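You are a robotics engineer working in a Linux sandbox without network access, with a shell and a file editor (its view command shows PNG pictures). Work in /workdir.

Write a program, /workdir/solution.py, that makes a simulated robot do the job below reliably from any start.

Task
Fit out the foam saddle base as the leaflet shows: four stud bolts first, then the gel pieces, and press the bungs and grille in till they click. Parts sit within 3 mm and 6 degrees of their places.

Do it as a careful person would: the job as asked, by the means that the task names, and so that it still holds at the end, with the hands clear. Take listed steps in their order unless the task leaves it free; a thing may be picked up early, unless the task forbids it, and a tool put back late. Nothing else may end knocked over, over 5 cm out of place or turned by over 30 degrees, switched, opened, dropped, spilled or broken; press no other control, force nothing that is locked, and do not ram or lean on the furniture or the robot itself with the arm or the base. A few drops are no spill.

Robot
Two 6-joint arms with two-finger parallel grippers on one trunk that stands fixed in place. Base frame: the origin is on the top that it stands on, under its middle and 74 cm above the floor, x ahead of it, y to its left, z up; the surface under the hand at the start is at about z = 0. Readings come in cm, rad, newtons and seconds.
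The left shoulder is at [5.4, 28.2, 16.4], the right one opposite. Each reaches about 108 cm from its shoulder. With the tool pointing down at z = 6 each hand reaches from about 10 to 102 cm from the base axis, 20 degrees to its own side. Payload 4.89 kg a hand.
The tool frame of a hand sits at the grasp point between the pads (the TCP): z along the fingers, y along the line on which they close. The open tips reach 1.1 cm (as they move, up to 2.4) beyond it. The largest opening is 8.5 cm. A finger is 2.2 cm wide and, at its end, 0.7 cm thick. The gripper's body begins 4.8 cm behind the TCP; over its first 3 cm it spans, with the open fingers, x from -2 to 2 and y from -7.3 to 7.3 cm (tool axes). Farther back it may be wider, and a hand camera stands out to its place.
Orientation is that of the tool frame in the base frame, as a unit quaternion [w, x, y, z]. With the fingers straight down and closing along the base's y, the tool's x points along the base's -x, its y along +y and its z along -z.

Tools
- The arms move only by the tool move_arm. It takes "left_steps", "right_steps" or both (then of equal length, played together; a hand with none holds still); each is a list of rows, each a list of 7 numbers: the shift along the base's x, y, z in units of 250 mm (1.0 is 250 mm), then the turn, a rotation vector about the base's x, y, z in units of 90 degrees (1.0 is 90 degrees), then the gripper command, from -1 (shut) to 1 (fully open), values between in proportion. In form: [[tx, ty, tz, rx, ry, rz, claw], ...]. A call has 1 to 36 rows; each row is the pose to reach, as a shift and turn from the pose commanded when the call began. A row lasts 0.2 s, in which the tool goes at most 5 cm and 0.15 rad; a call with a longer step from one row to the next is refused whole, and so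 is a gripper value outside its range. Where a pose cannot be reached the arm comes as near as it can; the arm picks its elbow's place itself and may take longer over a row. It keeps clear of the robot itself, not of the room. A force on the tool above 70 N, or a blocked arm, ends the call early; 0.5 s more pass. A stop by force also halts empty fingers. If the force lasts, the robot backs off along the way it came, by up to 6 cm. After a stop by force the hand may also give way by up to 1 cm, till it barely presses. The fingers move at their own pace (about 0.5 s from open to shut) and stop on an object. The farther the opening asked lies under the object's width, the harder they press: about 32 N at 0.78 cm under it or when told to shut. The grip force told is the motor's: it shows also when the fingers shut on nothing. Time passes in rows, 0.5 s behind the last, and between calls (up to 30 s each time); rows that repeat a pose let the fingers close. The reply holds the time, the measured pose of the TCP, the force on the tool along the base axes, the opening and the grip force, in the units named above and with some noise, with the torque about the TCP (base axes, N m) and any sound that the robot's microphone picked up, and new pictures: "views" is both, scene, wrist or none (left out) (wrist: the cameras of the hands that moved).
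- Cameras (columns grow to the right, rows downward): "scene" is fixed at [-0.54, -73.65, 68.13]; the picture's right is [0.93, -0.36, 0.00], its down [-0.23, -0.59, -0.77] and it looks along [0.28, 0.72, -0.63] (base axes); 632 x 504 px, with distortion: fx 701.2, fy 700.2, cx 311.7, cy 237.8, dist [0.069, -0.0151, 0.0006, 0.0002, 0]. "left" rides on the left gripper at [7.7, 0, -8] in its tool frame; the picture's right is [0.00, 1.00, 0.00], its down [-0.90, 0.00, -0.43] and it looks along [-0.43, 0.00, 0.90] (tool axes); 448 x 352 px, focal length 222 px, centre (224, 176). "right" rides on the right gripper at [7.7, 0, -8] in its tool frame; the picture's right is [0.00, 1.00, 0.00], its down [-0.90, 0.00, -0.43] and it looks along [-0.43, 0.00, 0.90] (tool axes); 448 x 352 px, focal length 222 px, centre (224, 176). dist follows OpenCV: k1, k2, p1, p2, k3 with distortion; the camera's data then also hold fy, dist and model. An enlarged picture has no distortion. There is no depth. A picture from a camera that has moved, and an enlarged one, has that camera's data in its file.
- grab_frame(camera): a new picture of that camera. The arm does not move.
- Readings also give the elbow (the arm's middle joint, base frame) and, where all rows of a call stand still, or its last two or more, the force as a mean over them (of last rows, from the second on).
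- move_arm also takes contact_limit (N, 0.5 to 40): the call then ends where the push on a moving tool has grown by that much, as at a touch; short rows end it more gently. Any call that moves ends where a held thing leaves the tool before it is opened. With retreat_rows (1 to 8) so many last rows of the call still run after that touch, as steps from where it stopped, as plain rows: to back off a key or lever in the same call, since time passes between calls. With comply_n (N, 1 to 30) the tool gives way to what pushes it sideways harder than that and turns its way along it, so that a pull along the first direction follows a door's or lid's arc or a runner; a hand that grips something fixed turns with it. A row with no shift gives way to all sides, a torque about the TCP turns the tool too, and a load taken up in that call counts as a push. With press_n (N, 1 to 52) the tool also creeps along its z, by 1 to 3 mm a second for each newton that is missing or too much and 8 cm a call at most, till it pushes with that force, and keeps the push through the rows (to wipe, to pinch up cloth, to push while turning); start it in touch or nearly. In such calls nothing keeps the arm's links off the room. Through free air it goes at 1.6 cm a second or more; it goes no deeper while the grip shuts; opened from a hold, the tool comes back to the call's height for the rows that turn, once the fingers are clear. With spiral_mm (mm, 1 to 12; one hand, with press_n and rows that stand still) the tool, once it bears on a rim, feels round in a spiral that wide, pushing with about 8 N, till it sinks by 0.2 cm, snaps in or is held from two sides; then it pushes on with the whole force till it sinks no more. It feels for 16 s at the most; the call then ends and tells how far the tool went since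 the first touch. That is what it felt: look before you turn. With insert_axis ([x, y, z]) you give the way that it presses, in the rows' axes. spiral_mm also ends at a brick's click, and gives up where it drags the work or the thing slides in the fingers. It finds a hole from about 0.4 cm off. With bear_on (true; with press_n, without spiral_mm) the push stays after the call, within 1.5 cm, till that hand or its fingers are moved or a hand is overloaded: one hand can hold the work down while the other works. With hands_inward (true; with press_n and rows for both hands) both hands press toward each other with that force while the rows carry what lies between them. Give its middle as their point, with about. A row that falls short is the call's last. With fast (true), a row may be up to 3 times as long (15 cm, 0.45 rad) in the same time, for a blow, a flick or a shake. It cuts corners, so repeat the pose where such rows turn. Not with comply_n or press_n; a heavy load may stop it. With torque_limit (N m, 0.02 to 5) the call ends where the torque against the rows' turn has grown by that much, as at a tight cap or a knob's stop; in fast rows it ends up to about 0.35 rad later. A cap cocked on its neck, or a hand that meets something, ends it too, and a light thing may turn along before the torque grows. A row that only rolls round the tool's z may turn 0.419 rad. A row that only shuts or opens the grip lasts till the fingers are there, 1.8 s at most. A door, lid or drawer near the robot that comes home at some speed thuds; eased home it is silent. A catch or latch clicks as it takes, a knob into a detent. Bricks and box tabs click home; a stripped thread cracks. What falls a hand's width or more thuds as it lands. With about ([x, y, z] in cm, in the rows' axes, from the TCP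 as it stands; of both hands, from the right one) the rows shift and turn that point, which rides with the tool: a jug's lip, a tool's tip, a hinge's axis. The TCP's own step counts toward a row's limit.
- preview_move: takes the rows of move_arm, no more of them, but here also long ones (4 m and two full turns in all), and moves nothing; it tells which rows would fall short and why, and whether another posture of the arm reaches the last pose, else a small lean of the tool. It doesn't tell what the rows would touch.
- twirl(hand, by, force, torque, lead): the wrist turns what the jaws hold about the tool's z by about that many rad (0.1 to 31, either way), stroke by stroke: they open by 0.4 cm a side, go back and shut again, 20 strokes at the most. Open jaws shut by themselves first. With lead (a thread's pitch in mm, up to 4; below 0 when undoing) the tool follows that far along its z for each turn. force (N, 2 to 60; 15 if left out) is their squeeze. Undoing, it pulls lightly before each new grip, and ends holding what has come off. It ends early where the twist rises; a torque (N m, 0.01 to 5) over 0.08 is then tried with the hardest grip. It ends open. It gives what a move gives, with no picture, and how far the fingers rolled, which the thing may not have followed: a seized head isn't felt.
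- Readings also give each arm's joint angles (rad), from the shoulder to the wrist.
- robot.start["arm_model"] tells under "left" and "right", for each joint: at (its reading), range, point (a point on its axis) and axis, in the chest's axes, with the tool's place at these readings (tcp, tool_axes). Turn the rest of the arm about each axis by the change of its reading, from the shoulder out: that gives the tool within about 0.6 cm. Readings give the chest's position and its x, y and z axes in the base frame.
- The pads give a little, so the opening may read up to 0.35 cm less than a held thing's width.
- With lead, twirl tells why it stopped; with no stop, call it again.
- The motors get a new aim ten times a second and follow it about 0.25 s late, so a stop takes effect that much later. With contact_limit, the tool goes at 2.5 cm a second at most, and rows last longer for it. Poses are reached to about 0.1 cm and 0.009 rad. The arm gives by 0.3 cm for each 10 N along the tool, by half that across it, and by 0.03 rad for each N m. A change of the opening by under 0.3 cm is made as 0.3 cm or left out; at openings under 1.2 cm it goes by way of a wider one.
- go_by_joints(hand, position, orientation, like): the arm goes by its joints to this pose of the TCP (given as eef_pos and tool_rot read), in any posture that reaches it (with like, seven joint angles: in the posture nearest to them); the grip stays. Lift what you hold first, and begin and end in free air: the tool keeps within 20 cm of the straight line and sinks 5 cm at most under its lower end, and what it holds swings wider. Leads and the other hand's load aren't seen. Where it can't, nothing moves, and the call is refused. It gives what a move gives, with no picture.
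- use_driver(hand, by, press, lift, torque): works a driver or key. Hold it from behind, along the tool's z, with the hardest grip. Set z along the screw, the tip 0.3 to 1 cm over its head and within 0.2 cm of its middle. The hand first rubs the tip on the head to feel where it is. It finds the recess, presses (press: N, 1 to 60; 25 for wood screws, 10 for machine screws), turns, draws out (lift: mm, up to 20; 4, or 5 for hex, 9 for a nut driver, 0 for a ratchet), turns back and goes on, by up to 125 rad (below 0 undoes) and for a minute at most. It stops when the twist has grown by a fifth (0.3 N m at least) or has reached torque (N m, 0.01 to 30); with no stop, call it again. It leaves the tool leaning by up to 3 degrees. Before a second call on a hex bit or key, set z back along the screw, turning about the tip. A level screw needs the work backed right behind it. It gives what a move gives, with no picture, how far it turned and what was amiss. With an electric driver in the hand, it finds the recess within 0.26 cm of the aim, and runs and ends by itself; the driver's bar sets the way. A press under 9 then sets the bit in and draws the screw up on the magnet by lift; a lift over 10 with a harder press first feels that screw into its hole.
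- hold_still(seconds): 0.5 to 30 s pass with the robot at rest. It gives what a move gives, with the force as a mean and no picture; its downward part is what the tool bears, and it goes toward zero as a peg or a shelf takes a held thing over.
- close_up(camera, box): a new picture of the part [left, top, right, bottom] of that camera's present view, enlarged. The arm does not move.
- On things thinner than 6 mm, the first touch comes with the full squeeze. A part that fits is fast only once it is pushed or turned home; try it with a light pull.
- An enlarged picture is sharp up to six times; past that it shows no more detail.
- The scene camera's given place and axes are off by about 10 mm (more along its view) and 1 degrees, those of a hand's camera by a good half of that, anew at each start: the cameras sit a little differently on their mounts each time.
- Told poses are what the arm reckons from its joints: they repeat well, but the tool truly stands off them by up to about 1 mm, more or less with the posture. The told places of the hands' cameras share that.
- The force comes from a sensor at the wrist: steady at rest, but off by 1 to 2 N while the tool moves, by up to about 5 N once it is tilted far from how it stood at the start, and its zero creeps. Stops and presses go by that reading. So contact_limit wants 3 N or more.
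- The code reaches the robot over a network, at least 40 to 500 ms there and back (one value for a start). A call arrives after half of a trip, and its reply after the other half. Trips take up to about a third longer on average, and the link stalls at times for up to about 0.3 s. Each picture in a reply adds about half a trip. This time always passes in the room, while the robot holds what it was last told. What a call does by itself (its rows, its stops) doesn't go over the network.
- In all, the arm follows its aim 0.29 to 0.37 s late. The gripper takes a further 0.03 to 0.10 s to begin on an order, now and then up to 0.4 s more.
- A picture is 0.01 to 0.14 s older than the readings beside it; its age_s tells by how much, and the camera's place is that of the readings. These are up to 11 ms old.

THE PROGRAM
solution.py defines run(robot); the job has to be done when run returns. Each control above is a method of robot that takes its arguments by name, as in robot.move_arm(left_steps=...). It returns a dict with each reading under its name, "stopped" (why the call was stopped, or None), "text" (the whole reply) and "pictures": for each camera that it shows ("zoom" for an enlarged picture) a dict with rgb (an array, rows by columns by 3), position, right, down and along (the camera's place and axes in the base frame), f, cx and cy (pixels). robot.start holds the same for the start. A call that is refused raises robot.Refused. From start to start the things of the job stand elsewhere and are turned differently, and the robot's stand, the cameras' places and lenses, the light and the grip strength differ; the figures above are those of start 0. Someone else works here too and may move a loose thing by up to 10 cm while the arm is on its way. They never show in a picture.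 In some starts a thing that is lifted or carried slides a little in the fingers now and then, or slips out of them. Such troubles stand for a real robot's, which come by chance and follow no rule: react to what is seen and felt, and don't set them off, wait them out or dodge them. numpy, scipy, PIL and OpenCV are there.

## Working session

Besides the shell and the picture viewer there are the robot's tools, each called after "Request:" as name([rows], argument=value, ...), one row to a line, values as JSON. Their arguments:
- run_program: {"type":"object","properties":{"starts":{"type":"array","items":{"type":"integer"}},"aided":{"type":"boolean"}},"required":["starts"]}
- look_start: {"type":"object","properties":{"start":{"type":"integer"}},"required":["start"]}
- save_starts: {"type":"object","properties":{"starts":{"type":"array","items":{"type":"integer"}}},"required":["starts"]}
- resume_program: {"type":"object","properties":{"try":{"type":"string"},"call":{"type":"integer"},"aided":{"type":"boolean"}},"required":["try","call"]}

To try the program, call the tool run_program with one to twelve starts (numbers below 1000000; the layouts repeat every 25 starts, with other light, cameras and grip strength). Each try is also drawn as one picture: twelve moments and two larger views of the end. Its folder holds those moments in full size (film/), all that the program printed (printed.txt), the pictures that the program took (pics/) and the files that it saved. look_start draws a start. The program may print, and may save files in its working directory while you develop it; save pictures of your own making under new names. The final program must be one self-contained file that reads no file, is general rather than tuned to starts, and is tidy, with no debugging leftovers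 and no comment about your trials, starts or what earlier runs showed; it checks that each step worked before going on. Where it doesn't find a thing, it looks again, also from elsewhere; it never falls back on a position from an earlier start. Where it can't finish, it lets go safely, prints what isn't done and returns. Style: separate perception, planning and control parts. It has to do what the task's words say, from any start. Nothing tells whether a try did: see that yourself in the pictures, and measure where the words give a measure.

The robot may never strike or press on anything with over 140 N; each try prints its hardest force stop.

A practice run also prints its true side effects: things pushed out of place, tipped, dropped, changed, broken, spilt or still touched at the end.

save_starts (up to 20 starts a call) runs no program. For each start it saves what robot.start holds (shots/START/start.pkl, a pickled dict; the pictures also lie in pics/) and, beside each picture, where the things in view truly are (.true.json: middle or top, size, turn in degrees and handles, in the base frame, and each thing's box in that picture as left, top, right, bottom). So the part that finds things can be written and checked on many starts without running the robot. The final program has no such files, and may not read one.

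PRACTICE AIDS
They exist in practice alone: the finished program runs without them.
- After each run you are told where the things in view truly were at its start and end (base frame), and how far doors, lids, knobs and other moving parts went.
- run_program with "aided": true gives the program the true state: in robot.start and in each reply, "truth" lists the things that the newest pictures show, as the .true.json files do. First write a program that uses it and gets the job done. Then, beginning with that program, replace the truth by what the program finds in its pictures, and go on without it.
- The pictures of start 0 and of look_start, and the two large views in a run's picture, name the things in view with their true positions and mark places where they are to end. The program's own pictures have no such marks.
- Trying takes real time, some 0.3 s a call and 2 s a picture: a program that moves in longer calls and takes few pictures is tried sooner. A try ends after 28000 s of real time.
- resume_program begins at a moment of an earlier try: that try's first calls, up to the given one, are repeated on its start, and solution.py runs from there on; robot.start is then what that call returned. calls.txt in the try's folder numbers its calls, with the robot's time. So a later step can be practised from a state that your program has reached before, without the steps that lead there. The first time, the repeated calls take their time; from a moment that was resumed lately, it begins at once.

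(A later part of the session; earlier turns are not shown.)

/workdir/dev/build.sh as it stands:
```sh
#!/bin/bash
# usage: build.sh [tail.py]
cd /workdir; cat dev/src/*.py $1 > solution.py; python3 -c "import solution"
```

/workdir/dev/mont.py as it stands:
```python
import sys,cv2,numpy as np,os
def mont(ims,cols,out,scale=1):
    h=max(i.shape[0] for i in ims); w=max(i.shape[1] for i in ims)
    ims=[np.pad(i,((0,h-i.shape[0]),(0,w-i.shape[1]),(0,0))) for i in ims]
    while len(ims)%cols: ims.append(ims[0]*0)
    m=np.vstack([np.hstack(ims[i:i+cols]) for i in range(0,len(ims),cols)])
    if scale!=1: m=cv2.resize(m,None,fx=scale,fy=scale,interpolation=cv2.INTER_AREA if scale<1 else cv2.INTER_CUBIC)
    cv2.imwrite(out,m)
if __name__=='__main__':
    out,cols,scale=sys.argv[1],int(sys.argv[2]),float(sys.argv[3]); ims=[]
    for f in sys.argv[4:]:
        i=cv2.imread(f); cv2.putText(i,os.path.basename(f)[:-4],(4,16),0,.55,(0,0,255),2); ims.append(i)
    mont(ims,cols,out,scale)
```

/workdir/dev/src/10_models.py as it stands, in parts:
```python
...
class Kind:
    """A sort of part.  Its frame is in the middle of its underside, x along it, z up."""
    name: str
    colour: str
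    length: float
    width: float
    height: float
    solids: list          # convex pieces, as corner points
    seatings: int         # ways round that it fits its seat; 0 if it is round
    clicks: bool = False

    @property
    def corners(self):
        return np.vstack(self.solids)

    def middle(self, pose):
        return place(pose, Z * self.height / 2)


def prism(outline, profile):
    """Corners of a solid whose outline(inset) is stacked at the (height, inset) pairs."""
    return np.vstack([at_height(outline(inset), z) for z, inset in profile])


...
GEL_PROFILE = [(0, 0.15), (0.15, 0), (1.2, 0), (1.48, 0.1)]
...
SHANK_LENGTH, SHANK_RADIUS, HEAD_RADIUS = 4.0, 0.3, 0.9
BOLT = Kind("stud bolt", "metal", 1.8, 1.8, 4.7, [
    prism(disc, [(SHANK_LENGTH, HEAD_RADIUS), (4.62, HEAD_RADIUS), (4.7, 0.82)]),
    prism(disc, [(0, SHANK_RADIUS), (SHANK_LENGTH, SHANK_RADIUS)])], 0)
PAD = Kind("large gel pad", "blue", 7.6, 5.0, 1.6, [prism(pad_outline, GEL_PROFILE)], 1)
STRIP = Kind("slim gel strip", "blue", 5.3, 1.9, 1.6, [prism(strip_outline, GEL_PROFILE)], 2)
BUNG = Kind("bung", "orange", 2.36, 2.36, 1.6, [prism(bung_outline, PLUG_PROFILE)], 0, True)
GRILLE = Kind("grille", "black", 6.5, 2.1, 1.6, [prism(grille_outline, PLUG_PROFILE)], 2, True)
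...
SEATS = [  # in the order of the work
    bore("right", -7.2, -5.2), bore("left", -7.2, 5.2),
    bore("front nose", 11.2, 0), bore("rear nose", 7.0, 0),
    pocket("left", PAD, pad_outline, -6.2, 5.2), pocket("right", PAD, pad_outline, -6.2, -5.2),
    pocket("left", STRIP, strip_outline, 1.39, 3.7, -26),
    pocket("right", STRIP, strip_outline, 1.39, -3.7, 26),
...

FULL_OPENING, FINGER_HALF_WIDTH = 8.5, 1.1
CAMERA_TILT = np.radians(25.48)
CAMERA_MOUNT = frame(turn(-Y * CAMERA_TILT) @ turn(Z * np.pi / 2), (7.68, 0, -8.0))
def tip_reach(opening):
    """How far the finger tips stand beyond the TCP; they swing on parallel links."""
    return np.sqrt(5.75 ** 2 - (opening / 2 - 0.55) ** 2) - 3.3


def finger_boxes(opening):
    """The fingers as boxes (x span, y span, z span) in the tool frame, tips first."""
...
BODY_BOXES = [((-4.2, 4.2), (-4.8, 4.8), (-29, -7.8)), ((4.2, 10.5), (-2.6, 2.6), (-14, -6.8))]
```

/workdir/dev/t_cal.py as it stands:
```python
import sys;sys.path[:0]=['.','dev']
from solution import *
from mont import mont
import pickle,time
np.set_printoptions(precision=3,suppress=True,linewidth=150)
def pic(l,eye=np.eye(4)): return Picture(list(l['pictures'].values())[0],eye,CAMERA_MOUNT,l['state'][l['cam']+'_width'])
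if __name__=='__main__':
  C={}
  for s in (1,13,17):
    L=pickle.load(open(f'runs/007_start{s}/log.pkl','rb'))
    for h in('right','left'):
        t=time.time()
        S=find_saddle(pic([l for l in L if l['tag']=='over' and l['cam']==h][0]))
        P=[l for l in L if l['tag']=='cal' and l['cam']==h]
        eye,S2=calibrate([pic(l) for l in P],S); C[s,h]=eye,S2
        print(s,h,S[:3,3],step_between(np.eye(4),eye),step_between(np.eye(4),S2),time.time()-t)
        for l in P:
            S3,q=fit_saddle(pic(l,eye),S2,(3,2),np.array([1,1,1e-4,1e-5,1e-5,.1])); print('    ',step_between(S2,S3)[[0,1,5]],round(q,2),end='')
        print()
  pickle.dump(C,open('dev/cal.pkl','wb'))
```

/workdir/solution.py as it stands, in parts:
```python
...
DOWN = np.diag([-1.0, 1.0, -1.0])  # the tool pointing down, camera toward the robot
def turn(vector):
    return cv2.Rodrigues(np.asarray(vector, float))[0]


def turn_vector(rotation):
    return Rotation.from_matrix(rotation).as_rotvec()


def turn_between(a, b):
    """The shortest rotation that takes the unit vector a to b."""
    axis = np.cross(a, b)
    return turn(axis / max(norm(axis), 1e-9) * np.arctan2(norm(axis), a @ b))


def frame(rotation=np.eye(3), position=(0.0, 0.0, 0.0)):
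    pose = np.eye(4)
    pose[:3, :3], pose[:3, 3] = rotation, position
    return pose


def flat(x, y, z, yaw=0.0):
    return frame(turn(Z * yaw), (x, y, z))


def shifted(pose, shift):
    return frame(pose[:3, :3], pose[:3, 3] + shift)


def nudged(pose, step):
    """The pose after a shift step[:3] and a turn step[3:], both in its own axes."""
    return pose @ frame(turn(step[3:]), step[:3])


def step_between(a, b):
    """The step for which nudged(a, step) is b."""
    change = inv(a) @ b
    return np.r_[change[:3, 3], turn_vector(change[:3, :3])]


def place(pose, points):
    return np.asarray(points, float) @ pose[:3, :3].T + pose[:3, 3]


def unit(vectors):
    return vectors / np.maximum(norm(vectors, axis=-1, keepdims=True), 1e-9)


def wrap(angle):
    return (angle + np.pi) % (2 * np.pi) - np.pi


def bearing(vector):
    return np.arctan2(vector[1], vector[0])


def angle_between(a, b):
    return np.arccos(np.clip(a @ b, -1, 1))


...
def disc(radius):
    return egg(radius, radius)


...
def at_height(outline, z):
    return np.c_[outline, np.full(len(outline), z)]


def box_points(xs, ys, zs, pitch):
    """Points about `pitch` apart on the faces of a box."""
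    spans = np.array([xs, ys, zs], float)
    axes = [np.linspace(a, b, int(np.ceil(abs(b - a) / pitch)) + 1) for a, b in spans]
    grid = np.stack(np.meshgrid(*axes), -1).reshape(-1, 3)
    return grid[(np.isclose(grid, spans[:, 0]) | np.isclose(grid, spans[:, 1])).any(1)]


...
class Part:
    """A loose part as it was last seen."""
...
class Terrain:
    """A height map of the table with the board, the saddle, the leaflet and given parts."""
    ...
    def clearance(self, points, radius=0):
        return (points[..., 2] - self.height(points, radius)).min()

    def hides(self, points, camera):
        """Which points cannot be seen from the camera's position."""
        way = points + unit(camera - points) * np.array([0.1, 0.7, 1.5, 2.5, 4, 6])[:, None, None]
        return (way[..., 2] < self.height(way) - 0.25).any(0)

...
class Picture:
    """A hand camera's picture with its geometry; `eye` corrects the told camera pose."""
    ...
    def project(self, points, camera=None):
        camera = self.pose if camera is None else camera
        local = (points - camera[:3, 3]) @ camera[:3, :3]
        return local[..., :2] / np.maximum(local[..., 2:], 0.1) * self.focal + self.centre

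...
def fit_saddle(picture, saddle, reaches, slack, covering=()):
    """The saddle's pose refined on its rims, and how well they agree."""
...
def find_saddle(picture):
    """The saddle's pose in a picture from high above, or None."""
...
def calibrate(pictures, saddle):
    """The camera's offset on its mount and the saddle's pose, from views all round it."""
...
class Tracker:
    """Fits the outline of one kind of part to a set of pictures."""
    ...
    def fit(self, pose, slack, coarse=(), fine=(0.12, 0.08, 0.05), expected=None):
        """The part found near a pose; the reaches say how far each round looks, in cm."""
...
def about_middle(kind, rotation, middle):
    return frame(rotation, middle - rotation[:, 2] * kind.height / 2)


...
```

View /workdir/start0/pics/000_scene.png

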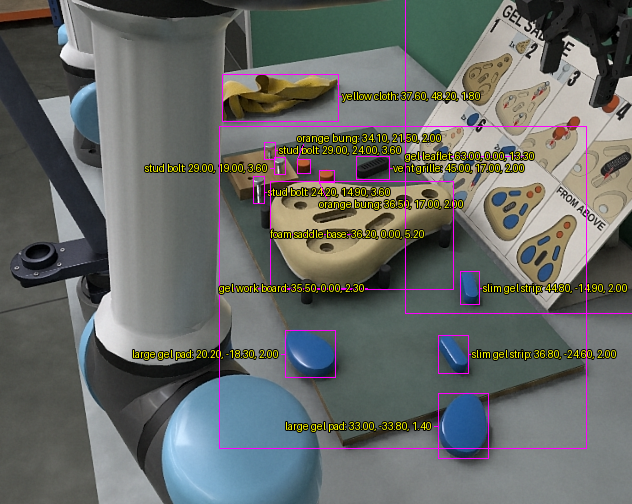

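```bash
cd /workdir && cat dev/t_sv.py; ls shots/0 shots/0/pics; cat shots/0/pics/*scene.true.json | python3 -c "
import json,sys
d=json.load(sys.stdin)
print(type(d)); 
for t in (d if isinstance(d,list) else d.get('things',d)): print(t)
"; ls runs
```

```text
from t_cal import *
C=pickle.load(open('dev/cal.pkl','rb'))
NM={'stud bolt':BOLT,'large gel pad':PAD,'slim gel strip':STRIP,'orange bung':BUNG,'vent grille':GRILLE}
def draw(p,parts,im=None):
    im=p.rgb[:,:,::-1].astype(np.uint8).copy() if im is None else im
    for q in parts:
        for u in silhouette(p,q.kind.solids,q.pose,.2)[1]: cv2.circle(im,tuple(np.clip(u,-99,999).round().astype(int)),0,(0,0,255),-1)
    return im
def show(q,T):
    t=min([t for t in T if NM.get(t['name']) is q.kind],key=lambda t:norm(q.middle-t['centre']),default=None)
    print('   ',q.kind.name,q.middle.round(2),'yaw %.0f tilt %.0f q %.2f'%(np.degrees(bearing(q.pose[:3,0])),np.degrees(np.arccos(q.pose[2,2].clip(-1,1))),q.quality),[round(float(getattr(q,k)),2) for k in('score','metal') if hasattr(q,k)],'|',*(((q.middle-t['centre']).round(2),t['yaw']+90,t['tilt']) if t and norm(q.middle-t['centre'])<2 else ['FALSE']))
if __name__=='__main__':
  for s in (1,13,17):
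    L=pickle.load(open(f'runs/007_start{s}/log.pkl','rb'))
    for h in('right','left'):
        eye,S=C[s,h]; ls=[l for l in L if l['tag']=='survey' and l['cam']==h]; P=[pic(l,eye) for l in ls]; ter=Terrain(S)
        T=[t for l in ls for t in l['truth']]
        for k in KINDS:
            t=time.time(); F=find_parts(k,P,ter,ter.in_work_area); print(s,h,k.name,round(time.time()-t,1))
            for q in F: show(q,T)
  ims=[]
  for l in [l for l in L if l['cam']=='right' and l['tag'] in('survey','cal')][1:6:4]:
    eye,S=C[17,'right']; p=pic(l,eye); im=cv2.resize(p.rgb[:,:,::-1].astype(np.uint8),None,fx=1.7,fy=1.7)
    for o,z in [(SADDLE_OUTLINE,4.5),(BOARD_OUTLINE,1.2),(RACK_OUTLINE,RACK_TOP)]+[(disc(PEG_RADIUS)+q,PEG_TOP) for q in PEGS]:
        cv2.polylines(im,[((p.project(place(S,along_loop(at_height(o,z-7.5),300)[0]))+.5)*1.7-.5).round().astype(np.int32)],True,(0,0,255))
    ims.append(im)
  mont(ims,2,'view/a.png')
shots/0:
pics
start.pkl

shots/0/pics:
000_left.json
000_left.png
000_left.true.json
000_right.json
000_right.png
000_right.true.json
000_scene.json
000_scene.png
000_scene.true.json
<class 'dict'>
{'name': 'stud bolt', 'centre': [24.2, 14.9, 3.6], 'size': [1.8, 1.8, 4.7], 'yaw': -42.0, 'tilt': 0, 'foot_top_z': [1.2, 5.9], 'box': [253, 176, 264, 203]}
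{'name': 'stud bolt', 'centre': [29.0, 19.0, 3.6], 'size': [1.8, 1.8, 4.7], 'yaw': -90.0, 'tilt': 0, 'foot_top_z': [1.2, 5.9], 'box': [274, 157, 285, 174]}
{'name': 'stud bolt', 'centre': [29.0, 24.0, 3.6], 'size': [1.8, 1.8, 4.7], 'yaw': -90.0, 'tilt': 0, 'foot_top_z': [1.2, 5.9], 'box': [264, 142, 275, 159]}
{'name': 'large gel pad', 'centre': [20.2, -18.3, 2.0], 'size': [5.0, 7.6, 1.6], 'yaw': 19.0, 'tilt': 0, 'foot_top_z': [1.2, 2.8], 'box': [285, 330, 335, 377]}
{'name': 'large gel pad', 'centre': [33.0, -33.8, 1.4], 'size': [5.0, 7.6, 1.6], 'yaw': -41.0, 'tilt': 12, 'foot_top_z': [-0.2, 3.1], 'box': [438, 393, 488, 458]}
{'name': 'slim gel strip', 'centre': [44.8, -14.9, 2.0], 'size': [1.9, 5.3, 1.6], 'yaw': 158.0, 'tilt': 0, 'foot_top_z': [1.2, 2.8], 'box': [460, 271, 479, 304]}
{'name': 'slim gel strip', 'centre': [36.8, -24.6, 2.0], 'size': [1.9, 5.3, 1.6], 'yaw': 178.0, 'tilt': 0, 'foot_top_z': [1.2, 2.8], 'box': [438, 335, 468, 373]}
{'name': 'orange bung', 'centre': [36.5, 17.0, 2.0], 'size': [2.4, 2.4, 1.6], 'yaw': -90.0, 'tilt': 0, 'foot_top_z': [1.2, 2.8], 'box': [319, 170, 334, 182]}
{'name': 'orange bung', 'centre': [34.1, 21.5, 2.0], 'size': [2.4, 2.4, 1.6], 'yaw': -148.0, 'tilt': 0, 'foot_top_z': [1.2, 2.8], 'box': [297, 159, 310, 173]}
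{'name': 'vent grille', 'centre': [45.0, 17.0, 2.0], 'size': [2.1, 6.5, 1.6], 'yaw': -75.0, 'tilt': 0, 'foot_top_z': [1.2, 2.8], 'box': [356, 156, 389, 179]}
{'name': 'gel leaflet', 'centre': [63.0, 0.0, 13.3], 'size': [42.0, 19.3, 26.5], 'yaw': -90.0, 'tilt': 0, 'foot_top_z': [0.0, 26.5], 'box': [405, -5, 652, 313]}
{'name': 'foam saddle base', 'centre': [36.2, 0.0, 5.2], 'size': [20.9, 27.1, 4.7], 'yaw': -90.0, 'tilt': 0, 'foot_top_z': [2.8, 7.5], 'box': [270, 181, 453, 289]}
{'name': 'gel work board', 'centre': [35.5, 0.0, 2.3], 'size': [62.0, 32.0, 4.6], 'yaw': -90.0, 'tilt': 0, 'foot_top_z': [0.0, 4.6], 'box': [219, 126, 586, 448]}
{'name': 'yellow cloth', 'centre': [37.6, 48.2, 1.8], 'corners': [[27.2, 49.8, 0.1], [26.0, 44.4, 0.1], [52.3, 50.9, 0.1], [49.4, 57.6, 0.1]], 'top_z': 5.7, 'own_corners': [[26.0, 44.4, 0.1], [35.1, 47.7, 0.1], [49.4, 57.6, 0.1], [38.7, 43.6, 5.5]], 'lies_open': 0.21, 'box': [222, 74, 338, 121]}
002_start1
004_start0
005_start11
006_start1
007_start1
007_start13
007_start17
007_start23
```

```bash
cd /workdir && python3 -c "
import pickle
for s in (0,7):
    d=pickle.load(open(f'shots/{s}/start.pkl','rb'))
    print([k for k in d]) if s==0 else 0
    print(d['arm_model']['left']); print(d['arm_model']['right'] if s==0 else ''); print(d['chest position'],d['chest axes'])
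L=pickle.load(open('runs/007_start13/log.pkl','rb'))
print(L[3]['state']['text'])
print([(l['tag'],l['cam'][0],(l.get('thing') or {}).get('name')) for l in L])
"; tail -40 runs/007_start13/solution.py 2>/dev/null | head -60; ls runs/007_start13
```

```text
['stopped', 'text', 'time_s', 'left_eef_pos', 'left_tool_rot', 'left_wrist_force', 'left_moment', 'left_width', 'left_gripper_force', 'left_joint angles', 'left_elbow', 'right_eef_pos', 'right_tool_rot', 'right_wrist_force', 'right_moment', 'right_width', 'right_gripper_force', 'right_joint angles', 'right_elbow', 'chest position', 'chest axes', 'pictures', 'arm_model']
{'at': [0.04241, 0.01676, 0.0, 1.69262, 1.70955, 1.57045, 0.04259], 'range': [[-2.96706, 2.96706], [-1.65806, 1.95477], [0.0, 0.0], [0.03491, 2.86234], [-1.15192, 4.76475], [-2.96706, 2.96706], [-3.05433, 3.05433]], 'point': [[6.0, 42.0, 0.0], [5.41, 28.21, 0.0], [5.41, 28.21, 0.0], [6.68, 41.27, 42.5], [45.47, 39.62, 37.08], [44.93, 26.93, 37.08], [54.92, 26.5, 27.08]], 'axis': [[0.0, 0.0, -1.0], [0.0425, 0.9991, 0.0], [0.0, 0.0, 0.0], [0.0425, 0.9991, 0.0], [-0.0425, -0.9991, 0.0], [0.9991, -0.0425, 0.0002], [-0.0002, 0.0004, 1.0]], 'slides': [False, False, False, False, False, False, False], 'tcp': [54.92, 26.5, 12.88], 'tool_axes': [[-1.0, 0.0, -0.0002], [0.0, 1.0, -0.0004], [0.0002, -0.0004, -1.0]]}
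{'at': [0.28711, 0.12654, 0.0, 1.54008, 1.66731, 1.57027, 0.28623], 'range': [[-2.96706, 2.96706], [-1.65806, 1.95477], [0.0, 0.0], [0.03491, 2.86234], [-1.15192, 4.76475], [-2.96706, 2.96706], [-3.05433, 3.05433]], 'point': [[6.0, -42.0, 0.0], [2.09, -28.76, 0.0], [2.09, -28.76, 0.0], [10.95, -39.81, 42.16], [48.37, -28.76, 38.41], [44.77, -16.58, 38.41], [54.37, -13.74, 28.42]], 'axis': [[0.0, 0.0, 1.0], [-0.2831, 0.9591, 0.0], [0.0, 0.0, 0.0], [-0.2831, 0.9591, 0.0], [0.2831, -0.9591, 0.0], [-0.9591, -0.2831, -0.0007], [0.0006, 0.0007, -1.0]], 'slides': [False, False, False, False, False, False, False], 'tcp': [54.38, -13.74, 14.22], 'tool_axes': [[-1.0, -0.0009, -0.0006], [-0.0009, 1.0, 0.0007], [0.0006, 0.0007, -1.0]]}
[-0.01, 0.01, 16.4] [[1.0, 0.0, 0.0], [0.0, 1.0, 0.0], [0.0, 0.0, 1.0]]
{'at': [-0.23998, 0.12601, 0.0, 1.51983, 1.64672, 1.57062, -0.24068], 'range': [[-2.96706, 2.96706], [-1.65806, 1.95477], [0.0, 0.0], [0.03491, 2.86234], [-1.15192, 4.76475], [-2.96706, 2.96706], [-3.05433, 3.05433]], 'point': [[6.0, 42.0, 0.0], [9.28, 28.6, 0.0], [9.28, 28.6, 0.0], [11.35, 42.59, 42.17], [49.32, 51.88, 39.23], [52.34, 39.55, 39.23], [62.06, 41.92, 29.24]], 'axis': [[0.0, 0.0, -1.0], [-0.2377, 0.9713, 0.0], [0.0, 0.0, 0.0], [-0.2377, 0.9713, 0.0], [0.2377, -0.9713, 0.0], [0.9713, 0.2377, 0.001], [-0.001, 0.0, 1.0]], 'slides': [False, False, False, False, False, False, False], 'tcp': [62.08, 41.92, 15.04], 'tool_axes': [[-1.0, 0.0006, -0.001], [0.0006, 1.0, 0.0], [0.001, 0.0, -1.0]]}

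[0.01, -0.0, 16.4] [[1.0, 0.0, 0.0], [0.0, 1.0, 0.0], [0.0, 0.0, 1.0]]
time_s: 20.3
left_eef_pos: [6.28, 80.43, 31.95]
left_tool_rot: [-0.001, 0.818, -0.576, 0.001]
left_wrist_force: [0.2, -0.2, -0.1]
left_mean force: [0.23, -0.04, -0.21]
left_moment: [0.03, 0.05, -0.02]
left_width: 8.53
left_gripper_force: 0.1
left_joint angles: [-1.922, -0.316, 0.0, 1.902, 1.588, 1.567, -0.007]
left_elbow: [11.21, 29.79, 56.81]
right_eef_pos: [27.54, -2.76, 22.45]
right_tool_rot: [0.122, -0.171, 0.977, 0.024]
right_wrist_force: [0.0, -0.4, 1.1]
right_mean force: [-0.15, -0.32, 1.01]
right_moment: [0.05, 0.04, 0.02]
right_width: 8.53
right_gripper_force: 0.0
right_joint angles: [0.827, -0.192, 0.0, 2.14, 2.173, 1.681, 0.468]
right_elbow: [-0.0, -47.5, 58.09]
right joints allow a turn about the tool's z of: [2.443, -3.491]
chest position: [-0.01, -0.0, 16.4]
chest axes: [[1.0, 0.0, 0.0], [0.0, 1.0, 0.0], [0.0, 0.0, 1.0]]
[('over', 'r', None), ('cal', 'r', None), ('cal', 'r', None), ('cal', 'r', None), ('cal', 'r', None), ('survey', 'r', None), ('survey', 'r', None), ('survey', 'r', None), ('close', 'r', 'stud bolt'), ('close', 'r', 'stud bolt'), ('close', 'r', 'stud bolt'), ('close', 'r', 'stud bolt'), ('close', 'r', 'stud bolt'), ('close', 'r', 'stud bolt'), ('close', 'r', 'stud bolt'), ('close', 'r', 'stud bolt'), ('close', 'r', 'orange bung'), ('close', 'r', 'orange bung'), ('close', 'r', 'orange bung'), ('close', 'r', 'orange bung'), ('close', 'r', 'vent grille'), ('close', 'r', 'vent grille'), ('over', 'l', None), ('cal', 'l', None), ('cal', 'l', None), ('cal', 'l', None), ('cal', 'l', None), ('survey', 'l', None), ('survey', 'l', None), ('survey', 'l', None), ('close', 'l', 'large gel pad'), ('close', 'l', 'large gel pad'), ('close', 'l', 'large gel pad'), ('close', 'l', 'large gel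 pad'), ('close', 'l', 'slim gel strip'), ('close', 'l', 'slim gel strip'), ('close', 'l', 'slim gel strip'), ('close', 'l', 'slim gel strip')]
    def view(s,h,P,dist,yaw,tilt):
        # camera looks at P from dist; tilt = angle of optical axis from vertical
        R=Rz(np.radians(yaw))@Ry(0.447-np.radians(tilt))@DOWN
        c=np.array(P)-dist*(R@[-.432,0,.902])
        s.go(h,[(c-R@[7.7,0,-8],R,None)]+[(None,None,None)]*2)
def arc(b,h,h0,h1,z,r=36):
    s=1 if h=='right' else -1; base=np.array([6,-42*s,0]); way=[]
    for a in np.radians(np.linspace(h0,h1,7)):
        a*=s; way.append((base+Rz(a)@[r,13.4*s,z],Rz(a)@DOWN,None))
    b.go(h,way)
def run(robot):
    b=Bot(robot); D=[]
    for h in('left','right'):
        b.go(h,[([*b.p[h][:2],max(b.p[h][2],34)],DOWN,None)])
    arc(b,'left',0,-110,32)
    for h,s in(('right',1),('left',-1)):
        if h=='left': arc(b,h,-110,0,32)
        Y=Rz(s*.5)
        b.go(h,[([30,0,40],Y@Ry(.3)@DOWN,None)]+[(None,None,None)]*3)
        r=b.shot(h); b.log[-1]['tag']='over'
        S=np.array([t['centre'] for t in r['truth'] if t['name'].startswith('foam')][0])+[-1.2,0,2.3]
        for yaw,tilt,d in [(-50,25,27),(20,0,25),(20,40,27),(110,20,27)]:
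            b.view(h,S,d,yaw*s,tilt); b.zoom(h,S,22); b.log[-1]['tag']='cal'
        for x in (-20,-5,10):
            P=S+[x,24*s,-6]; b.view(h,P,42,30*s,10); b.shot(h,[94,22,354,226]); b.log[-1]['tag']='survey'
        T={}
        for l in b.log:
            for t in l['truth']: T[(t['name'],tuple(t['centre']))]=t
        for t in T.values():
            if t['name'].split()[0] in('stud','large','slim','orange','vent') and (t['centre'][1]-S[1])*s>0:
                P=np.array(t['centre']); R=Rz(s*.9)@DOWN
                for o in ([5,4,10],[-2,-3,10]):
                    q=P-R@o; q[2]=max(q[2],12)
                    b.go(h,[(q,R,None)]+[(None,None,None)]*3)
                    if 'out of reach' in b.last['text']:
                        print(b.last['text']); b.p[h]=np.array(b.last[h+'_eef_pos']); b.R[h]=quat_R(b.last[h+'_tool_rot'])
                    b.zoom(h,P,max(t['size'])+3); b.log[-1].update(tag='close',thing=t)
        b.go(h,[([*b.p[h][:2],25],None,None)])
        arc(b,h,20,-110,32)
    pickle.dump(b.log,open('log.pkl','wb'))
calls.txt
film
film.png
log.pkl
pics
printed.txt
solution.py
```

```bash
cd /workdir && python3 -c "
import sys;sys.path[:0]=['.','dev']
import pickle,numpy as np
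from mont import mont
L=pickle.load(open('runs/005_start11/log.pkl','rb'))
ims=[]
for i in (29,30,33,34,37,38,41,42,45):
    p=list(L[i]['pictures'].values())[0]; ims.append(np.ascontiguousarray(p['rgb'][:,:,::-1])); print(i,np.round(p['along'],2),p['f'])
mont(ims,3,'view/a.png',0.9)
"
```

```text
29 [-0.19  0.54 -0.82] 913.0
30 [-0.28  0.77 -0.58] 913.0
33 [ 0.12  0.56 -0.82] 1281.8
34 [ 0.17  0.8  -0.58] 1281.8
37 [ 0.15 -0.55 -0.82] 1101.3
38 [ 0.21 -0.79 -0.58] 1101.3
41 [ 0.   -0.57 -0.82] 1292.4
42 [-0.   -0.82 -0.57] 1292.4
45 [ 0.15 -0.55 -0.82] 1292.4
```

View /workdir/view/a.png

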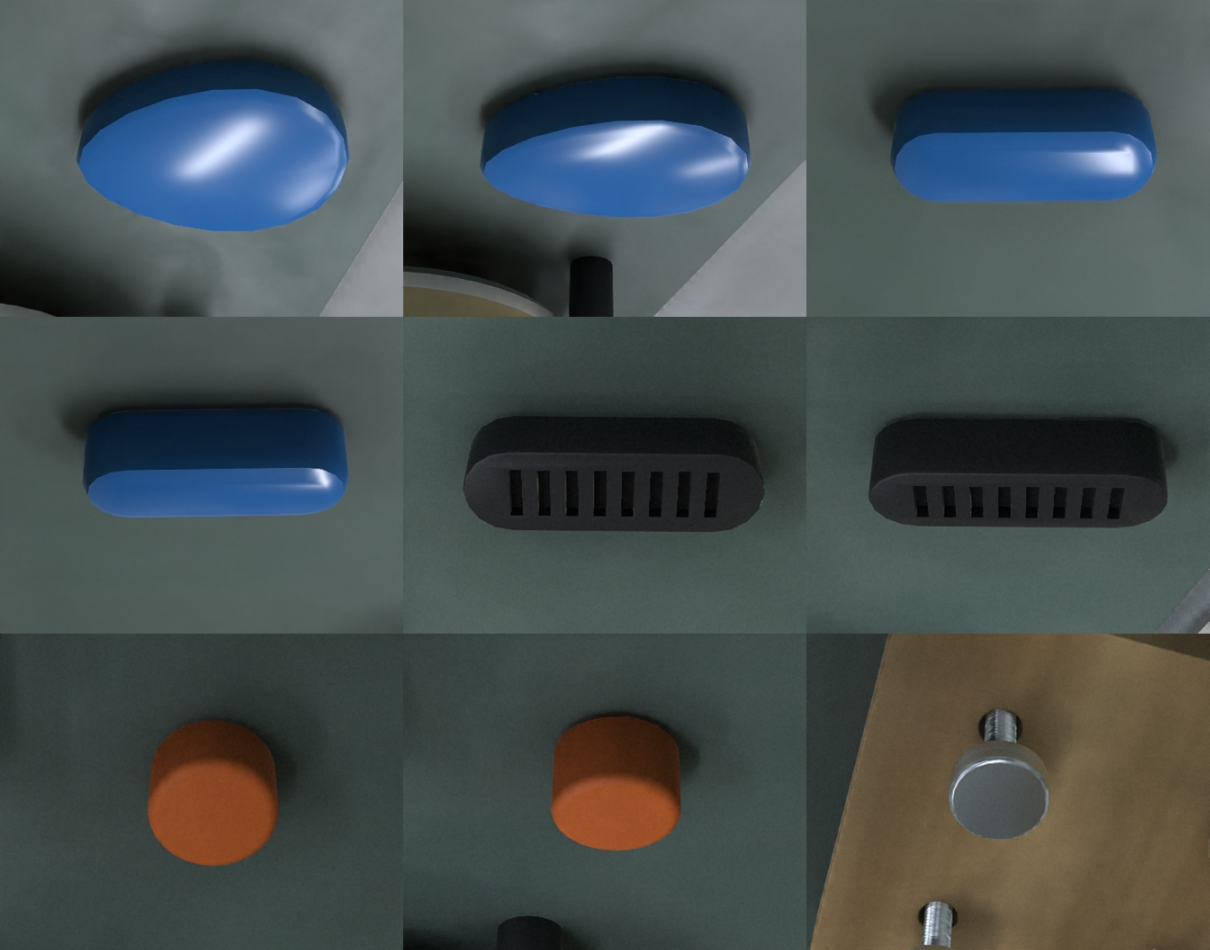

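```bash
cd /workdir && cat > dev/src/30_motion.py <<'EOF'
# ======================================================================================
# Planning
# ======================================================================================

TRAVEL_MARGIN, TRAVEL_HEIGHT = 1.8, 7.0   # the latter clears a standing bolt
BODY_POINTS = np.vstack([box_points(*box, 2.5) for box in BODY_BOXES])
LINK_POINTS = LINK_RADIUS * unit(box_points((-1, 1), (-1, 1), (-1, 0), 1.0))


def hand_points(opening):
    """Points on the hand in the tool frame, closest together on the finger tips."""
    pitches = np.repeat([0.3, 0.6, 1.2, 2.0], 2)
    return np.vstack([box_points(*box, pitch) for box, pitch in zip(finger_boxes(opening), pitches)]
                     + [BODY_POINTS])


@dataclass
class Posture:
    heading: float      # of the upright plane in which the arm folds
    roll: float         # of the hand; at 0 its camera faces away from the shoulder
    links: np.ndarray   # points on the wrist and the forearm
    strain: float       # grows toward the ends of the arm's range


class Linkage:
    """The kinematics of one arm, with its elbow up."""

    def __init__(self, base):
        self.base, self.inward = base, -np.sign(base[1])

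    def posture(self, pose):
        """The arm's posture for a tool pose, or None if that is out of its range."""
        along = pose[:3, 2]
        wrist = pose[:3, 3] - HAND_LENGTH * along - self.base
        distance = norm(wrist[:2])
        if distance < WRIST_OFFSET + 6:
            return None
        heading = bearing(wrist) - self.inward * np.arcsin(WRIST_OFFSET / distance)
        ahead, across, _ = turn(Z * heading).T
        neck = unit(np.cross(along, across))
        cuff = wrist - WRIST_LENGTH * neck
        out, span = cuff @ ahead, np.hypot(cuff @ ahead, cuff[2])
        roll = np.arctan2(np.cross(neck, pose[:3, 0]) @ along, -neck @ pose[:3, 0])
        if not (16 < span < UPPER_ARM + FOREARM - 1.5 and out > 6
                and abs(roll) < 2.9 and abs(along @ across) < 0.88):
            return None
        rise = np.arctan2(cuff[2], out) + np.arccos(
            (UPPER_ARM ** 2 + span ** 2 - FOREARM ** 2) / (2 * UPPER_ARM * span))
        elbow = UPPER_ARM * (ahead * np.cos(rise) + Z * np.sin(rise))
        chain = [wrist, cuff, ahead * out + Z * cuff[2], elbow]
        spine = self.base + np.vstack([np.linspace(a, b, 5) for a, b in zip(chain, chain[1:])])
        strain = (roll / 2.9) ** 4 + max(24 - span, span - 72, 0) / 8
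        return Posture(heading, roll, (spine[:, None] + LINK_POINTS).reshape(-1, 3), strain)

    def swung(self, heading, reach, z):
        """The upright tool pose with the arm swung inward by `heading`."""
        swing = turn(Z * heading * self.inward)
        position = self.base * (1, 1, 0) + swing @ (reach, WRIST_OFFSET * self.inward, z)
        return frame(swing @ DOWN, position)

    def coordinates(self, pose):
        """A pose as distance, bearing, height, yaw and lean, the yaw wound as the wrist is."""
        lean = turn_between(-Z, pose[:3, 2])
        offset, posture = pose[:3, 3] - self.base, self.posture(pose)
        wound = posture.heading + posture.roll if posture else bearing(offset)
        yaw = wound + wrap(bearing(lean.T @ -pose[:3, 0]) - wound)
        return np.r_[norm(offset[:2]), bearing(offset), pose[2, 3], yaw, turn_vector(lean)]

    def pose_at(self, coordinates):
        distance, angle, z, yaw, *lean = coordinates
        return frame(turn(lean) @ turn(Z * yaw) @ DOWN,
                     self.base * (1, 1, 0) + turn(Z * angle) @ (distance, 0, z))


def strain_at(linkage, pose, terrain):
    """How awkward a pose is for the arm; infinite if it is out of range or a link touches."""
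    posture = linkage.posture(pose)
    if posture is None or terrain.clearance(posture.links, TRAVEL_MARGIN) < 1:
        return np.inf
    return posture.strain


def routes(linkage, start, goal, terrain, shape):
    """Ways, as lists of poses, on which the points `shape` of the tool clear the terrain."""
    first, last = linkage.coordinates(start), linkage.coordinates(goal)
    distance = norm(goal[:2, 3] - start[:2, 3])
    count = int(max(distance / 1.5, norm(last[3:] - first[3:]) / 0.1)) + 2
    arc = [linkage.pose_at(each) for each in np.linspace(first, last, count)]
    line = np.linspace(start[:3, 3], goal[:3, 3], count)
    for extra, bow in product((0, 8, 18), (0, 1, 2)):
        way = [frame(pose[:3, :3], at + bow * (pose[:3, 3] - at)) for pose, at in zip(arc, line)]
        heights = line[:, 2].copy()
        for i, pose in enumerate(way):
            points, posture = place(pose, shape), linkage.posture(pose)
            points = np.vstack([points, posture.links]) if posture else points
            heights[i] += max(TRAVEL_MARGIN - terrain.clearance(points, TRAVEL_MARGIN) + extra,
                              TRAVEL_HEIGHT - points[:, 2].min() + extra, 0)
        for _ in range(10 * count):
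            heights[1:-1] = np.maximum(heights[1:-1], (heights[:-2] + heights[2:]) / 2)
        way = [shifted(pose, Z * (z - pose[2, 3])) for pose, z in zip(way, heights)]
        if all(linkage.posture(pose) for pose in way[2:]):
            yield way + [goal]


def paced(way, stride, swing):
    """Poses along a way, at most stride cm and swing rad apart, easing in and out."""
    steps = np.array([step_between(a, b) for a, b in zip(way, way[1:])])
    lengths = np.maximum(norm(steps[:, :3], axis=1) / stride, norm(steps[:, 3:], axis=1) / swing)
    ends = np.cumsum(lengths + 1e-6)
    rows = np.arange(int(ends[-1]) + 3)
    done = np.cumsum(np.minimum(np.minimum(rows, rows[::-1]) + 1, 3))
    marks = done / done[-1] * ends[-1]
    legs = np.minimum(np.searchsorted(ends, marks), len(steps) - 1)
    return [nudged(way[i], steps[i] * (1 - (ends[i] - mark) / (lengths[i] + 1e-6)))
            for i, mark in zip(legs, marks)]


def camera_view(target, distance, yaw, tilt):
    """The tool pose at which the camera looks at a target, tilted from the vertical."""
    rotation = turn(Z * yaw) @ turn(Y * (CAMERA_TILT - tilt)) @ DOWN
    return frame(rotation, target - rotation @ place(CAMERA_MOUNT, Z * distance))


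def upright_views(linkage, terrain, target, offsets, yaw):
    """Sets of upright tool poses with the target at these offsets from the tool, best first.

    A set is the better the nearer it is to the given yaw and the less is hidden from it.
    """
    shape, around, ranked = hand_points(FULL_OPENING), target + at_height(disc(1.2), 0), []
    for change in np.radians(range(-180, 180, 20)):
        rotation, poses, cost = turn(Z * (yaw + change)) @ DOWN, [], 0.3 * abs(change)
        for offset in offsets:
            pose = frame(rotation, target - rotation @ offset)
            lift = max(TRAVEL_MARGIN - terrain.clearance(place(pose, shape), TRAVEL_MARGIN), 0)
            poses.append(shifted(pose, Z * lift))
            hidden = terrain.hides(around, (poses[-1] @ CAMERA_MOUNT)[:3, 3]).mean()
            cost += strain_at(linkage, poses[-1], terrain) + 0.1 * lift + 3 * hidden
        if cost < np.inf:
            ranked.append((cost, poses))
    return [poses for _, poses in sorted(ranked, key=lambda entry: entry[0])]


EOF
cat > dev/src/32_grasps.py <<'EOF'
FINGER_GAP = 0.12      # kept between the fingers and what they must not touch
MOST_LEAN = np.radians(58)


@dataclass
class Grasp:
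    pose: np.ndarray    # of the tool
    hold: np.ndarray    # the part's pose in the tool frame
    opening: float      # before the fingers shut
    width: float        # once they have shut
    cost: float


def lean_of(pose):
    return angle_between(pose[:3, 2], -Z)


def backed_off(pose, distance):
    return shifted(pose, -distance * pose[:3, 2])


def room_for_hand(pose, shape, terrain):
    """How far the hand could still sink at a pose; its body keeps a wider berth."""
    points, body = place(pose, shape), shape[:, 2] < -4.5
    return min(terrain.clearance(points[~body], 0.2) - FINGER_GAP,
               terrain.clearance(points[body], 0.8) - 0.8)


def holds(kind, by_the_ends=False):
    """The ways to hold a part: its pose in the tool frame, the width held and a cost."""
    yaws = range(0, 360, 15) if not kind.seatings else (90, 270) if by_the_ends else (0, 180)
    width = kind.length if by_the_ends else kind.width
    slides = (0, 0.55, -0.55) + ((1.2, -1.2) if kind.seatings == 2 and not by_the_ends else ())
    for yaw, lean, slide in product(yaws, (0, 12, -12, 25, -25, 36, -36, 46, -46, 56, -56), slides):
        rotation = turn(Y * np.radians(lean)) @ DOWN @ turn(Z * np.radians(yaw))
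        contact = np.array([slide, 0, tip_reach(width) - 0.55])
        yield (frame(rotation, contact - rotation @ kind.grip), width,
               2 * np.radians(lean) ** 2 + 0.6 * abs(slide))


def grasps(linkage, part, terrain, options):
    """The grasps of a part for which the hand has room, best first."""
    ranked = []
    for hold, width, cost in options:
        pose = part.pose @ inv(hold)
        if lean_of(pose) < MOST_LEAN:
            cost += lean_of(pose) ** 2 + strain_at(linkage, pose, terrain)
            ranked += [Grasp(pose, hold, min(width + spare, FULL_OPENING), width, cost + extra)
                       for spare, extra in ((1.8, 0), (0.7, 0.6)) if cost < np.inf]
    for grasp in sorted(ranked, key=lambda grasp: grasp.cost):
        wide, shut = hand_points(grasp.opening), hand_points(grasp.width)
        if room_for_hand(grasp.pose, shut, terrain) > 0 and all(
                room_for_hand(backed_off(grasp.pose, back), wide, terrain) > 0 for back in (0, 2, 4)):
            yield grasp


def turns_about_z(count):
    return [flat(0, 0, 0, yaw) for yaw in np.arange(count) * 2 * np.pi / count]


def placements(linkage, seat, hold, terrain):
    """The seated poses, in the saddle frame, to which a held part can be brought, best first."""
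    shape, ranked = hand_points(seat.kind.width + RELEASE), []
    for way_round in turns_about_z(seat.kind.seatings or 24):
        pose = terrain.saddle @ seat.pose @ way_round @ inv(hold)
        short = max(-room_for_hand(pose, shape, terrain), 0)
        cost = strain_at(linkage, shifted(pose, Z * short), terrain)
        if short < seat.kind.guided and cost < np.inf:
            facing_middle = -pose[:3, 0] @ unit(terrain.saddle[:3, 3] - pose[:3, 3])
            ranked.append((cost + short - 0.3 * facing_middle, seat.pose @ way_round))
    return [goal for _, goal in sorted(ranked, key=lambda entry: entry[0])]


def press_poses(linkage, seat, terrain):
    """Tool poses with the shut finger tips on top of a seated part, best first."""
    touch = frame(DOWN, Z * (seat.kind.height + tip_reach(0)) + X * seat.kind.grip[0])
    poses = [terrain.saddle @ seat.pose @ way_round @ touch
             for way_round in turns_about_z(2 if seat.kind.seatings else 12)]
    free = [pose for pose in poses if terrain.clearance(place(pose, BODY_POINTS), 0.8) > 0.8]
    return sorted(free, key=lambda pose: strain_at(linkage, pose, terrain))


EOF
cat > dev/src/40_arm.py <<'EOF'
# ======================================================================================
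# Control
# ======================================================================================

class Trouble(Exception):
    """A step did not work out."""


class Arm:
    """One arm with its gripper and its camera."""

    def __init__(self, robot, name):
        self.robot, self.name, self.reply = robot, name, robot.start
        chest = frame(np.transpose(robot.start["chest axes"]), robot.start["chest position"])
        self.linkage = Linkage(place(chest, robot.start["arm_model"][name]["point"][0]))
        self.aim, self.opening = self.pose, FULL_OPENING
        self.load = np.empty((0, 3))    # points of the held part, in the tool frame
        self.eye, self.calibrated = np.eye(4), False
        self.lens = Picture(robot.start["pictures"][name], self.eye, CAMERA_MOUNT, self.width)
        self.mount = inv(self.pose) @ self.lens.told

    def reading(self, what):
        return np.array(self.reply[f"{self.name}_{what}"], float)

    @property
    def pose(self):
        rotation = Rotation.from_quat(np.roll(self.reading("tool_rot"), -1))
        return frame(rotation.as_matrix(), self.reading("eef_pos"))

    @property
    def width(self):
        return float(self.reading("width"))

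    @property
    def force(self):
        steady = f"{self.name}_mean force" in self.reply
        return self.reading("mean force" if steady else "wrist_force")

    def rows(self, poses):
        claw = float(np.clip(2 * self.opening / FULL_OPENING - 1, -1, 1))
        return {f"{self.name}_steps": [
            np.r_[(pose[:3, 3] - self.aim[:3, 3]) / 25,
                  turn_vector(pose[:3, :3] @ self.aim[:3, :3].T) / (np.pi / 2), claw].tolist()
            for pose in poses]}

    def can_follow(self, way):
        picks = np.unique(np.linspace(0, len(way) - 1, 36).round().astype(int))
        try:
            reply = self.robot.preview_move(**self.rows([way[i] for i in picks]))
        except self.robot.Refused:
            return False
        return "every row is in reach" in reply["text"]

    def play(self, poses, **options):
        """Go through these poses, one a row.  Tells whether the arm got to the end."""
        for rows in np.array_split(poses, -(-len(poses) // 24)):
            self.reply = self.robot.move_arm(**self.rows(rows), **options)
            self.aim = rows[-1]
            if self.reply["stopped"] or "out of reach" in self.reply["text"]:
                self.aim = self.pose
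                return False
        return True

    def follow(self, way, stride=3.5, settle=3, **options):
        return self.play(paced([self.aim] + way, stride, 0.12) + way[-1:] * settle, **options)

    def route(self, goal, terrain, then=()):
        """A way to the goal after which the arm can go on through `then`, or None."""
        shape = np.vstack([hand_points(max(self.width, self.opening)), self.load])
        for way in routes(self.linkage, self.aim, goal, terrain, shape):
            if self.can_follow(way + list(then)):
                return way
        return None

    def go(self, goal, terrain, settle=3):
        way = self.route(goal, terrain)
        if way is None:
            raise Trouble(f"the {self.name} arm has no free way")
        if not self.follow(way, settle=settle):
            raise Trouble(f"the {self.name} arm stopped: {self.reply['stopped'] or 'out of reach'}")

    def set_opening(self, opening):
        self.opening = opening
        return self.play([self.aim] * 4)

    def look(self, target, size):
        """An enlarged picture that takes in `size` cm around a target."""
        lens, camera = self.lens, self.pose @ self.mount @ self.eye
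        depth = max((target - camera[:3, 3]) @ camera[:3, 2], 1)
        half = lens.size / 2 * np.clip(size * lens.focal / depth / lens.size[1], 0.17, 1)
        middle = np.clip(lens.project(target, camera), half, lens.size - half)
        box = np.r_[np.ceil(middle - half), np.floor(middle + half)].astype(int).tolist()
        reply = self.robot.close_up(camera=self.name, box=box)
        return Picture(reply["pictures"]["zoom"], self.eye, self.mount, self.width)


EOF
python3 - <<'EOF'
import re
p='/workdir/dev/src/10_models.py'; s=open(p).read()
s=s.replace('''    clicks: bool = False
''','''    clicks: bool = False
    grip: tuple = (0, 0, 1.0)   # the point that is to lie between the fingers
    guided: float = 0.75        # its recess guides it from this far above its place
''')
s=s.replace("(SHANK_LENGTH, SHANK_RADIUS)])], 0)","(SHANK_LENGTH, SHANK_RADIUS)])], 0,\n    grip=(0, 0, 4.35), guided=3.4)")
s=s.replace("[prism(pad_outline, GEL_PROFILE)], 1)","[prism(pad_outline, GEL_PROFILE)], 1,\n           grip=(-0.6, 0, 1.0))")
s=s.replace("FULL_OPENING, FINGER_HALF_WIDTH = 8.5, 1.1\n","""UPPER_ARM, FOREARM, WRIST_OFFSET, WRIST_LENGTH, HAND_LENGTH = 42.5, 39.2, 13.4, 10.0, 24.2
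LINK_RADIUS = 6.5
FULL_OPENING, FINGER_HALF_WIDTH = 8.5, 1.1
RELEASE = 0.8   # how much wider than a part the fingers open to let it go
""")
open(p,'w').write(s)
EOF
cat > dev/tail_a.py <<'EOF'
import pickle
np.set_printoptions(precision=3,suppress=True,linewidth=170)
NM={'stud bolt':BOLT,'large gel pad':PAD,'slim gel strip':STRIP,'orange bung':BUNG,'vent grille':GRILLE}
LOG=[]; TR={}
class Spy:
    def __init__(s,r): s.r=r; s.start=r.start; s.Refused=r.Refused
    def __getattr__(s,n):
        def f(**k):
            r=getattr(s.r,n)(**k); s.last=r
            for t in r.get('truth') or []: TR[(t['name'],tuple(t['centre']))]=t
            return r
        return f
def look(a,target,size,tag,**k):
    p=a.look(target,size); LOG.append(dict(tag=tag,data=a.robot.last['pictures']['zoom'],eye=a.eye,mount=a.mount,width=a.width,hand=a.name,truth=a.robot.last.get('truth'),**k)); return p
def st(a,msg):
    extra=[l for l in a.reply['text'].split('\n') if not l.startswith(('left','right','chest','time'))]
    print(msg,'t',a.reply['time_s'],'off',(a.pose-a.aim)[:3,3].round(2),'F',a.force.round(1),'w',a.width,a.reading('gripper_force'),a.reply['stopped'],extra)
def run(robot):
    try: run2(Spy(robot))
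    finally: pickle.dump(LOG,open('log.pkl','wb'))
def run2(robot):
    arms={n:Arm(robot,n) for n in('left','right')}
    ter=Terrain(flat(30,0,7.5))
    def park(a): a.go(a.linkage.swung(np.radians(-100),46,32),ter,0)
    for a in arms.values(): a.follow([shifted(a.aim,Z*max(34-a.aim[2,3],0))],settle=0)
    park(arms['left']); S={}
    for n in('right','left'):
        a=arms[n]; s=a.linkage.inward
        a.go(frame(turn(Z*s*.5)@turn(Y*.3)@DOWN,(30,0,40)),ter)
        sad=find_saddle(look(a,np.array([30,0,0.]),200,'over')); ter=Terrain(sad); P=[]
        for yaw,tilt,d in [(-50,25,27),(20,0,25),(20,40,27),(110,20,27),(20,25,17)]:
            a.go(camera_view(sad[:3,3],d,np.radians(yaw*s),np.radians(tilt)),ter); P.append(look(a,sad[:3,3],22,'cal'))
        a.eye,S[n]=calibrate(P,sad); print(n,S[n][:3,3],a.eye[:3,3])
        if n=='right': park(a)
    cur=arms['left']; done=[]
    T=[t for t in TR.values() if t['name'] in NM]
    parts=[Part(NM[t['name']],about_middle(NM[t['name']],turn(Z*np.radians(t['yaw']+90)),np.array(t['centre']))) for t in T if t['tilt']<3]
    for seat in [SEATS[i] for i in (0,2,5,7,8,10)]:
        k=seat.kind; a=arms['right' if k.colour=='blue' else 'left']; o=arms['left' if k.colour=='blue' else 'right']
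        if a is not cur: park(cur); cur=a
        part=max([p for p in parts if p.kind is k],key=lambda p:norm(p.middle-a.linkage.base)); parts.remove(part)
        ter=Terrain(S[a.name],parts+done); print('==',seat.name,part.middle)
        g=next(grasps(a.linkage,part,ter,holds(k))); P=[]; a.opening=8.5
        for v in upright_views(a.linkage,ter,part.middle,[(6,3,10),(-1.5,0,9)],bearing(-g.pose[:3,0]))[0]:
            a.go(v,ter); P.append(look(a,part.middle,max(k.length,k.height)+2,'close',pose=part.pose,kind=k.name,saddle=ter.saddle))
        tr=Tracker(k,P,ter); f=max([tr.fit(part.pose@flat(0,0,0,w),np.array([1,1,.001,1e-4,1e-4,.5]),(.3,.2)) for w in(0,np.pi)],key=lambda p:p.quality)
        print('fit',f.middle-part.middle,f.quality)
        g=next(g for g in grasps(a.linkage,f,ter,holds(k)) if placements(a.linkage,seat,g.hold,ter))
        a.opening=g.opening; a.go(backed_off(g.pose,3),ter,0); a.follow([g.pose],.5,contact_limit=8); st(a,'down')
        a.set_opening(0); st(a,'grip')
        hold=g.hold; a.load=place(hold,k.corners)
        if seat is not SEATS[2]:
            s=a.linkage.inward
            a.go(frame(DOWN,(33,S[a.name][1,3]-8*s,24)),ter); m=k.middle(a.pose@hold)
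            look(a,m,max(k.length,k.height)+1,'held',hold=hold,kind=k.name)
            o.opening=8.5; o.go(camera_view(m,22,-s*np.pi/2,np.radians(75))@frame(position=(-5.3,0,-2.5)),ter)
            for yaw in(0,s*np.pi/2):
                a.follow([frame(turn(Z*yaw)@DOWN,a.aim[:3,3])]); look(o,k.middle(a.pose@hold),max(k.length*.8,k.height)+1,'side',pose=a.pose@hold,kind=k.name,tool=a.pose)
            park(o)
        goal=placements(a.linkage,seat,hold,ter)[0]; depth=-seat.pose[2,3]
        a.go(shifted(ter.saddle@goal@inv(hold),Z*(depth+3)),ter); st(a,'hover')
        p=look(a,k.middle(a.pose@hold),max(k.length,k.height)+1,'held',hold=hold,kind=k.name)
        f=Tracker(k,[p]).fit(p.tool@hold,np.array([.1,.1,.002,.001,.001,.02]),(.15,)); print('held',step_between(hold,inv(p.tool)@f.pose),f.quality)
        p2=look(a,(ter.saddle@seat.pose)[:3,3]+Z*depth,14,'hover',saddle=ter.saddle,pose=f.pose,kind=k.name)
        sad,q=fit_saddle(p2,ter.saddle,(6,4,2),np.array([.3,.3,.05,1e-4,1e-4,.01]),f.solids); print('saddle',step_between(ter.saddle,sad),q)
        tgt=sad@goal@inv(f.pose)@p.tool
        short=max(-room_for_hand(tgt,hand_points(k.width+RELEASE),ter),0)
        a.follow([shifted(tgt,Z*(depth+.3))],1); st(a,'above')
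        a.follow([shifted(tgt,Z*short)],.2,contact_limit=6); st(a,'in %.2f'%short)
        a.set_opening(k.width+RELEASE); st(a,'rel'); a.load=np.empty((0,3))
        a.follow([shifted(a.aim,Z*5)],1.5); a.set_opening(8.5)
        home=sad@goal; top=place(home,Z*k.height)
        def chk(tag):
            look(a,top,k.length+2,tag,pose=home,kind=k.name,saddle=sad)
            print(tag,[(np.round(np.array(t['centre'])-k.middle(home),2),t['tilt']) for t in robot.last['truth'] if NM.get(t['name']) is k])
        chk('released')
        if k is not BOLT:
            pp=press_poses(a.linkage,seat,ter)[0]; a.opening=0; a.go(backed_off(pp,2.5),ter); st(a,'prepress')
            a.follow([backed_off(pp,-.2)],.2,contact_limit=4); st(a,'touch %.2f'%(a.pose[2,3]-pp[2,3]))
            for F in(10,20,30):
                a.play([a.aim]*6,press_n=F); st(a,'press %.2f'%(a.pose[2,3]-pp[2,3])); a.aim=a.pose
            a.follow([backed_off(pp,5)],1.5); st(a,'up'); a.set_opening(8.5); chk('pressed')
        done.append(Part(k,home))
EOF
dev/build.sh dev/tail_a.py && python3 - <<'EOF'
import sys;sys.path[:0]=['/workdir']
from solution import *
import pickle
L=pickle.load(open('/workdir/runs/007_start13/log.pkl','rb'))
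for l in L[:5]+L[22:27]:
    h=l['cam']; s=l['state']; lk=Linkage(np.array([6,42 if h=='left' else -42,16.4]))
    pose=frame(Rotation.from_quat(np.roll(s[h+'_tool_rot'],-1)).as_matrix(),s[h+'_eef_pos']); p=lk.posture(pose)
    print(h,s[h+'_joint angles'],round(p.heading,3),round(p.roll,3),abs(lk.pose_at(lk.coordinates(pose))-pose).max()<1e-6)
EOF
```

```text
right [0.735, 0.115, 0.0, 1.265, 1.087, 1.503, 0.225] 0.735 -0.226 True
right [0.773, 0.065, 0.0, 1.784, 1.845, 1.562, 1.648] 0.773 -1.647 True
right [0.623, 0.337, 0.0, 1.454, 1.36, 1.452, 0.25] 0.623 -0.249 True
right [0.827, -0.192, 0.0, 2.14, 2.173, 1.681, 0.468] 0.826 -0.467 True
right [0.702, 0.035, 0.0, 1.799, 1.799, 1.663, -1.216] 0.701 1.217 True
left [0.733, 0.11, 0.0, 1.272, 1.094, 1.499, 0.215] -0.733 0.214 True
left [0.771, 0.061, 0.0, 1.787, 1.85, 1.562, 1.635] -0.772 1.636 True
left [0.621, 0.337, 0.0, 1.456, 1.361, 1.449, 0.244] -0.621 0.244 True
left [0.826, -0.192, 0.0, 2.143, 2.178, 1.681, 0.461] -0.827 0.462 True
left [0.702, 0.035, 0.0, 1.799, 1.798, 1.66, -1.222] -0.701 -1.222 True
```

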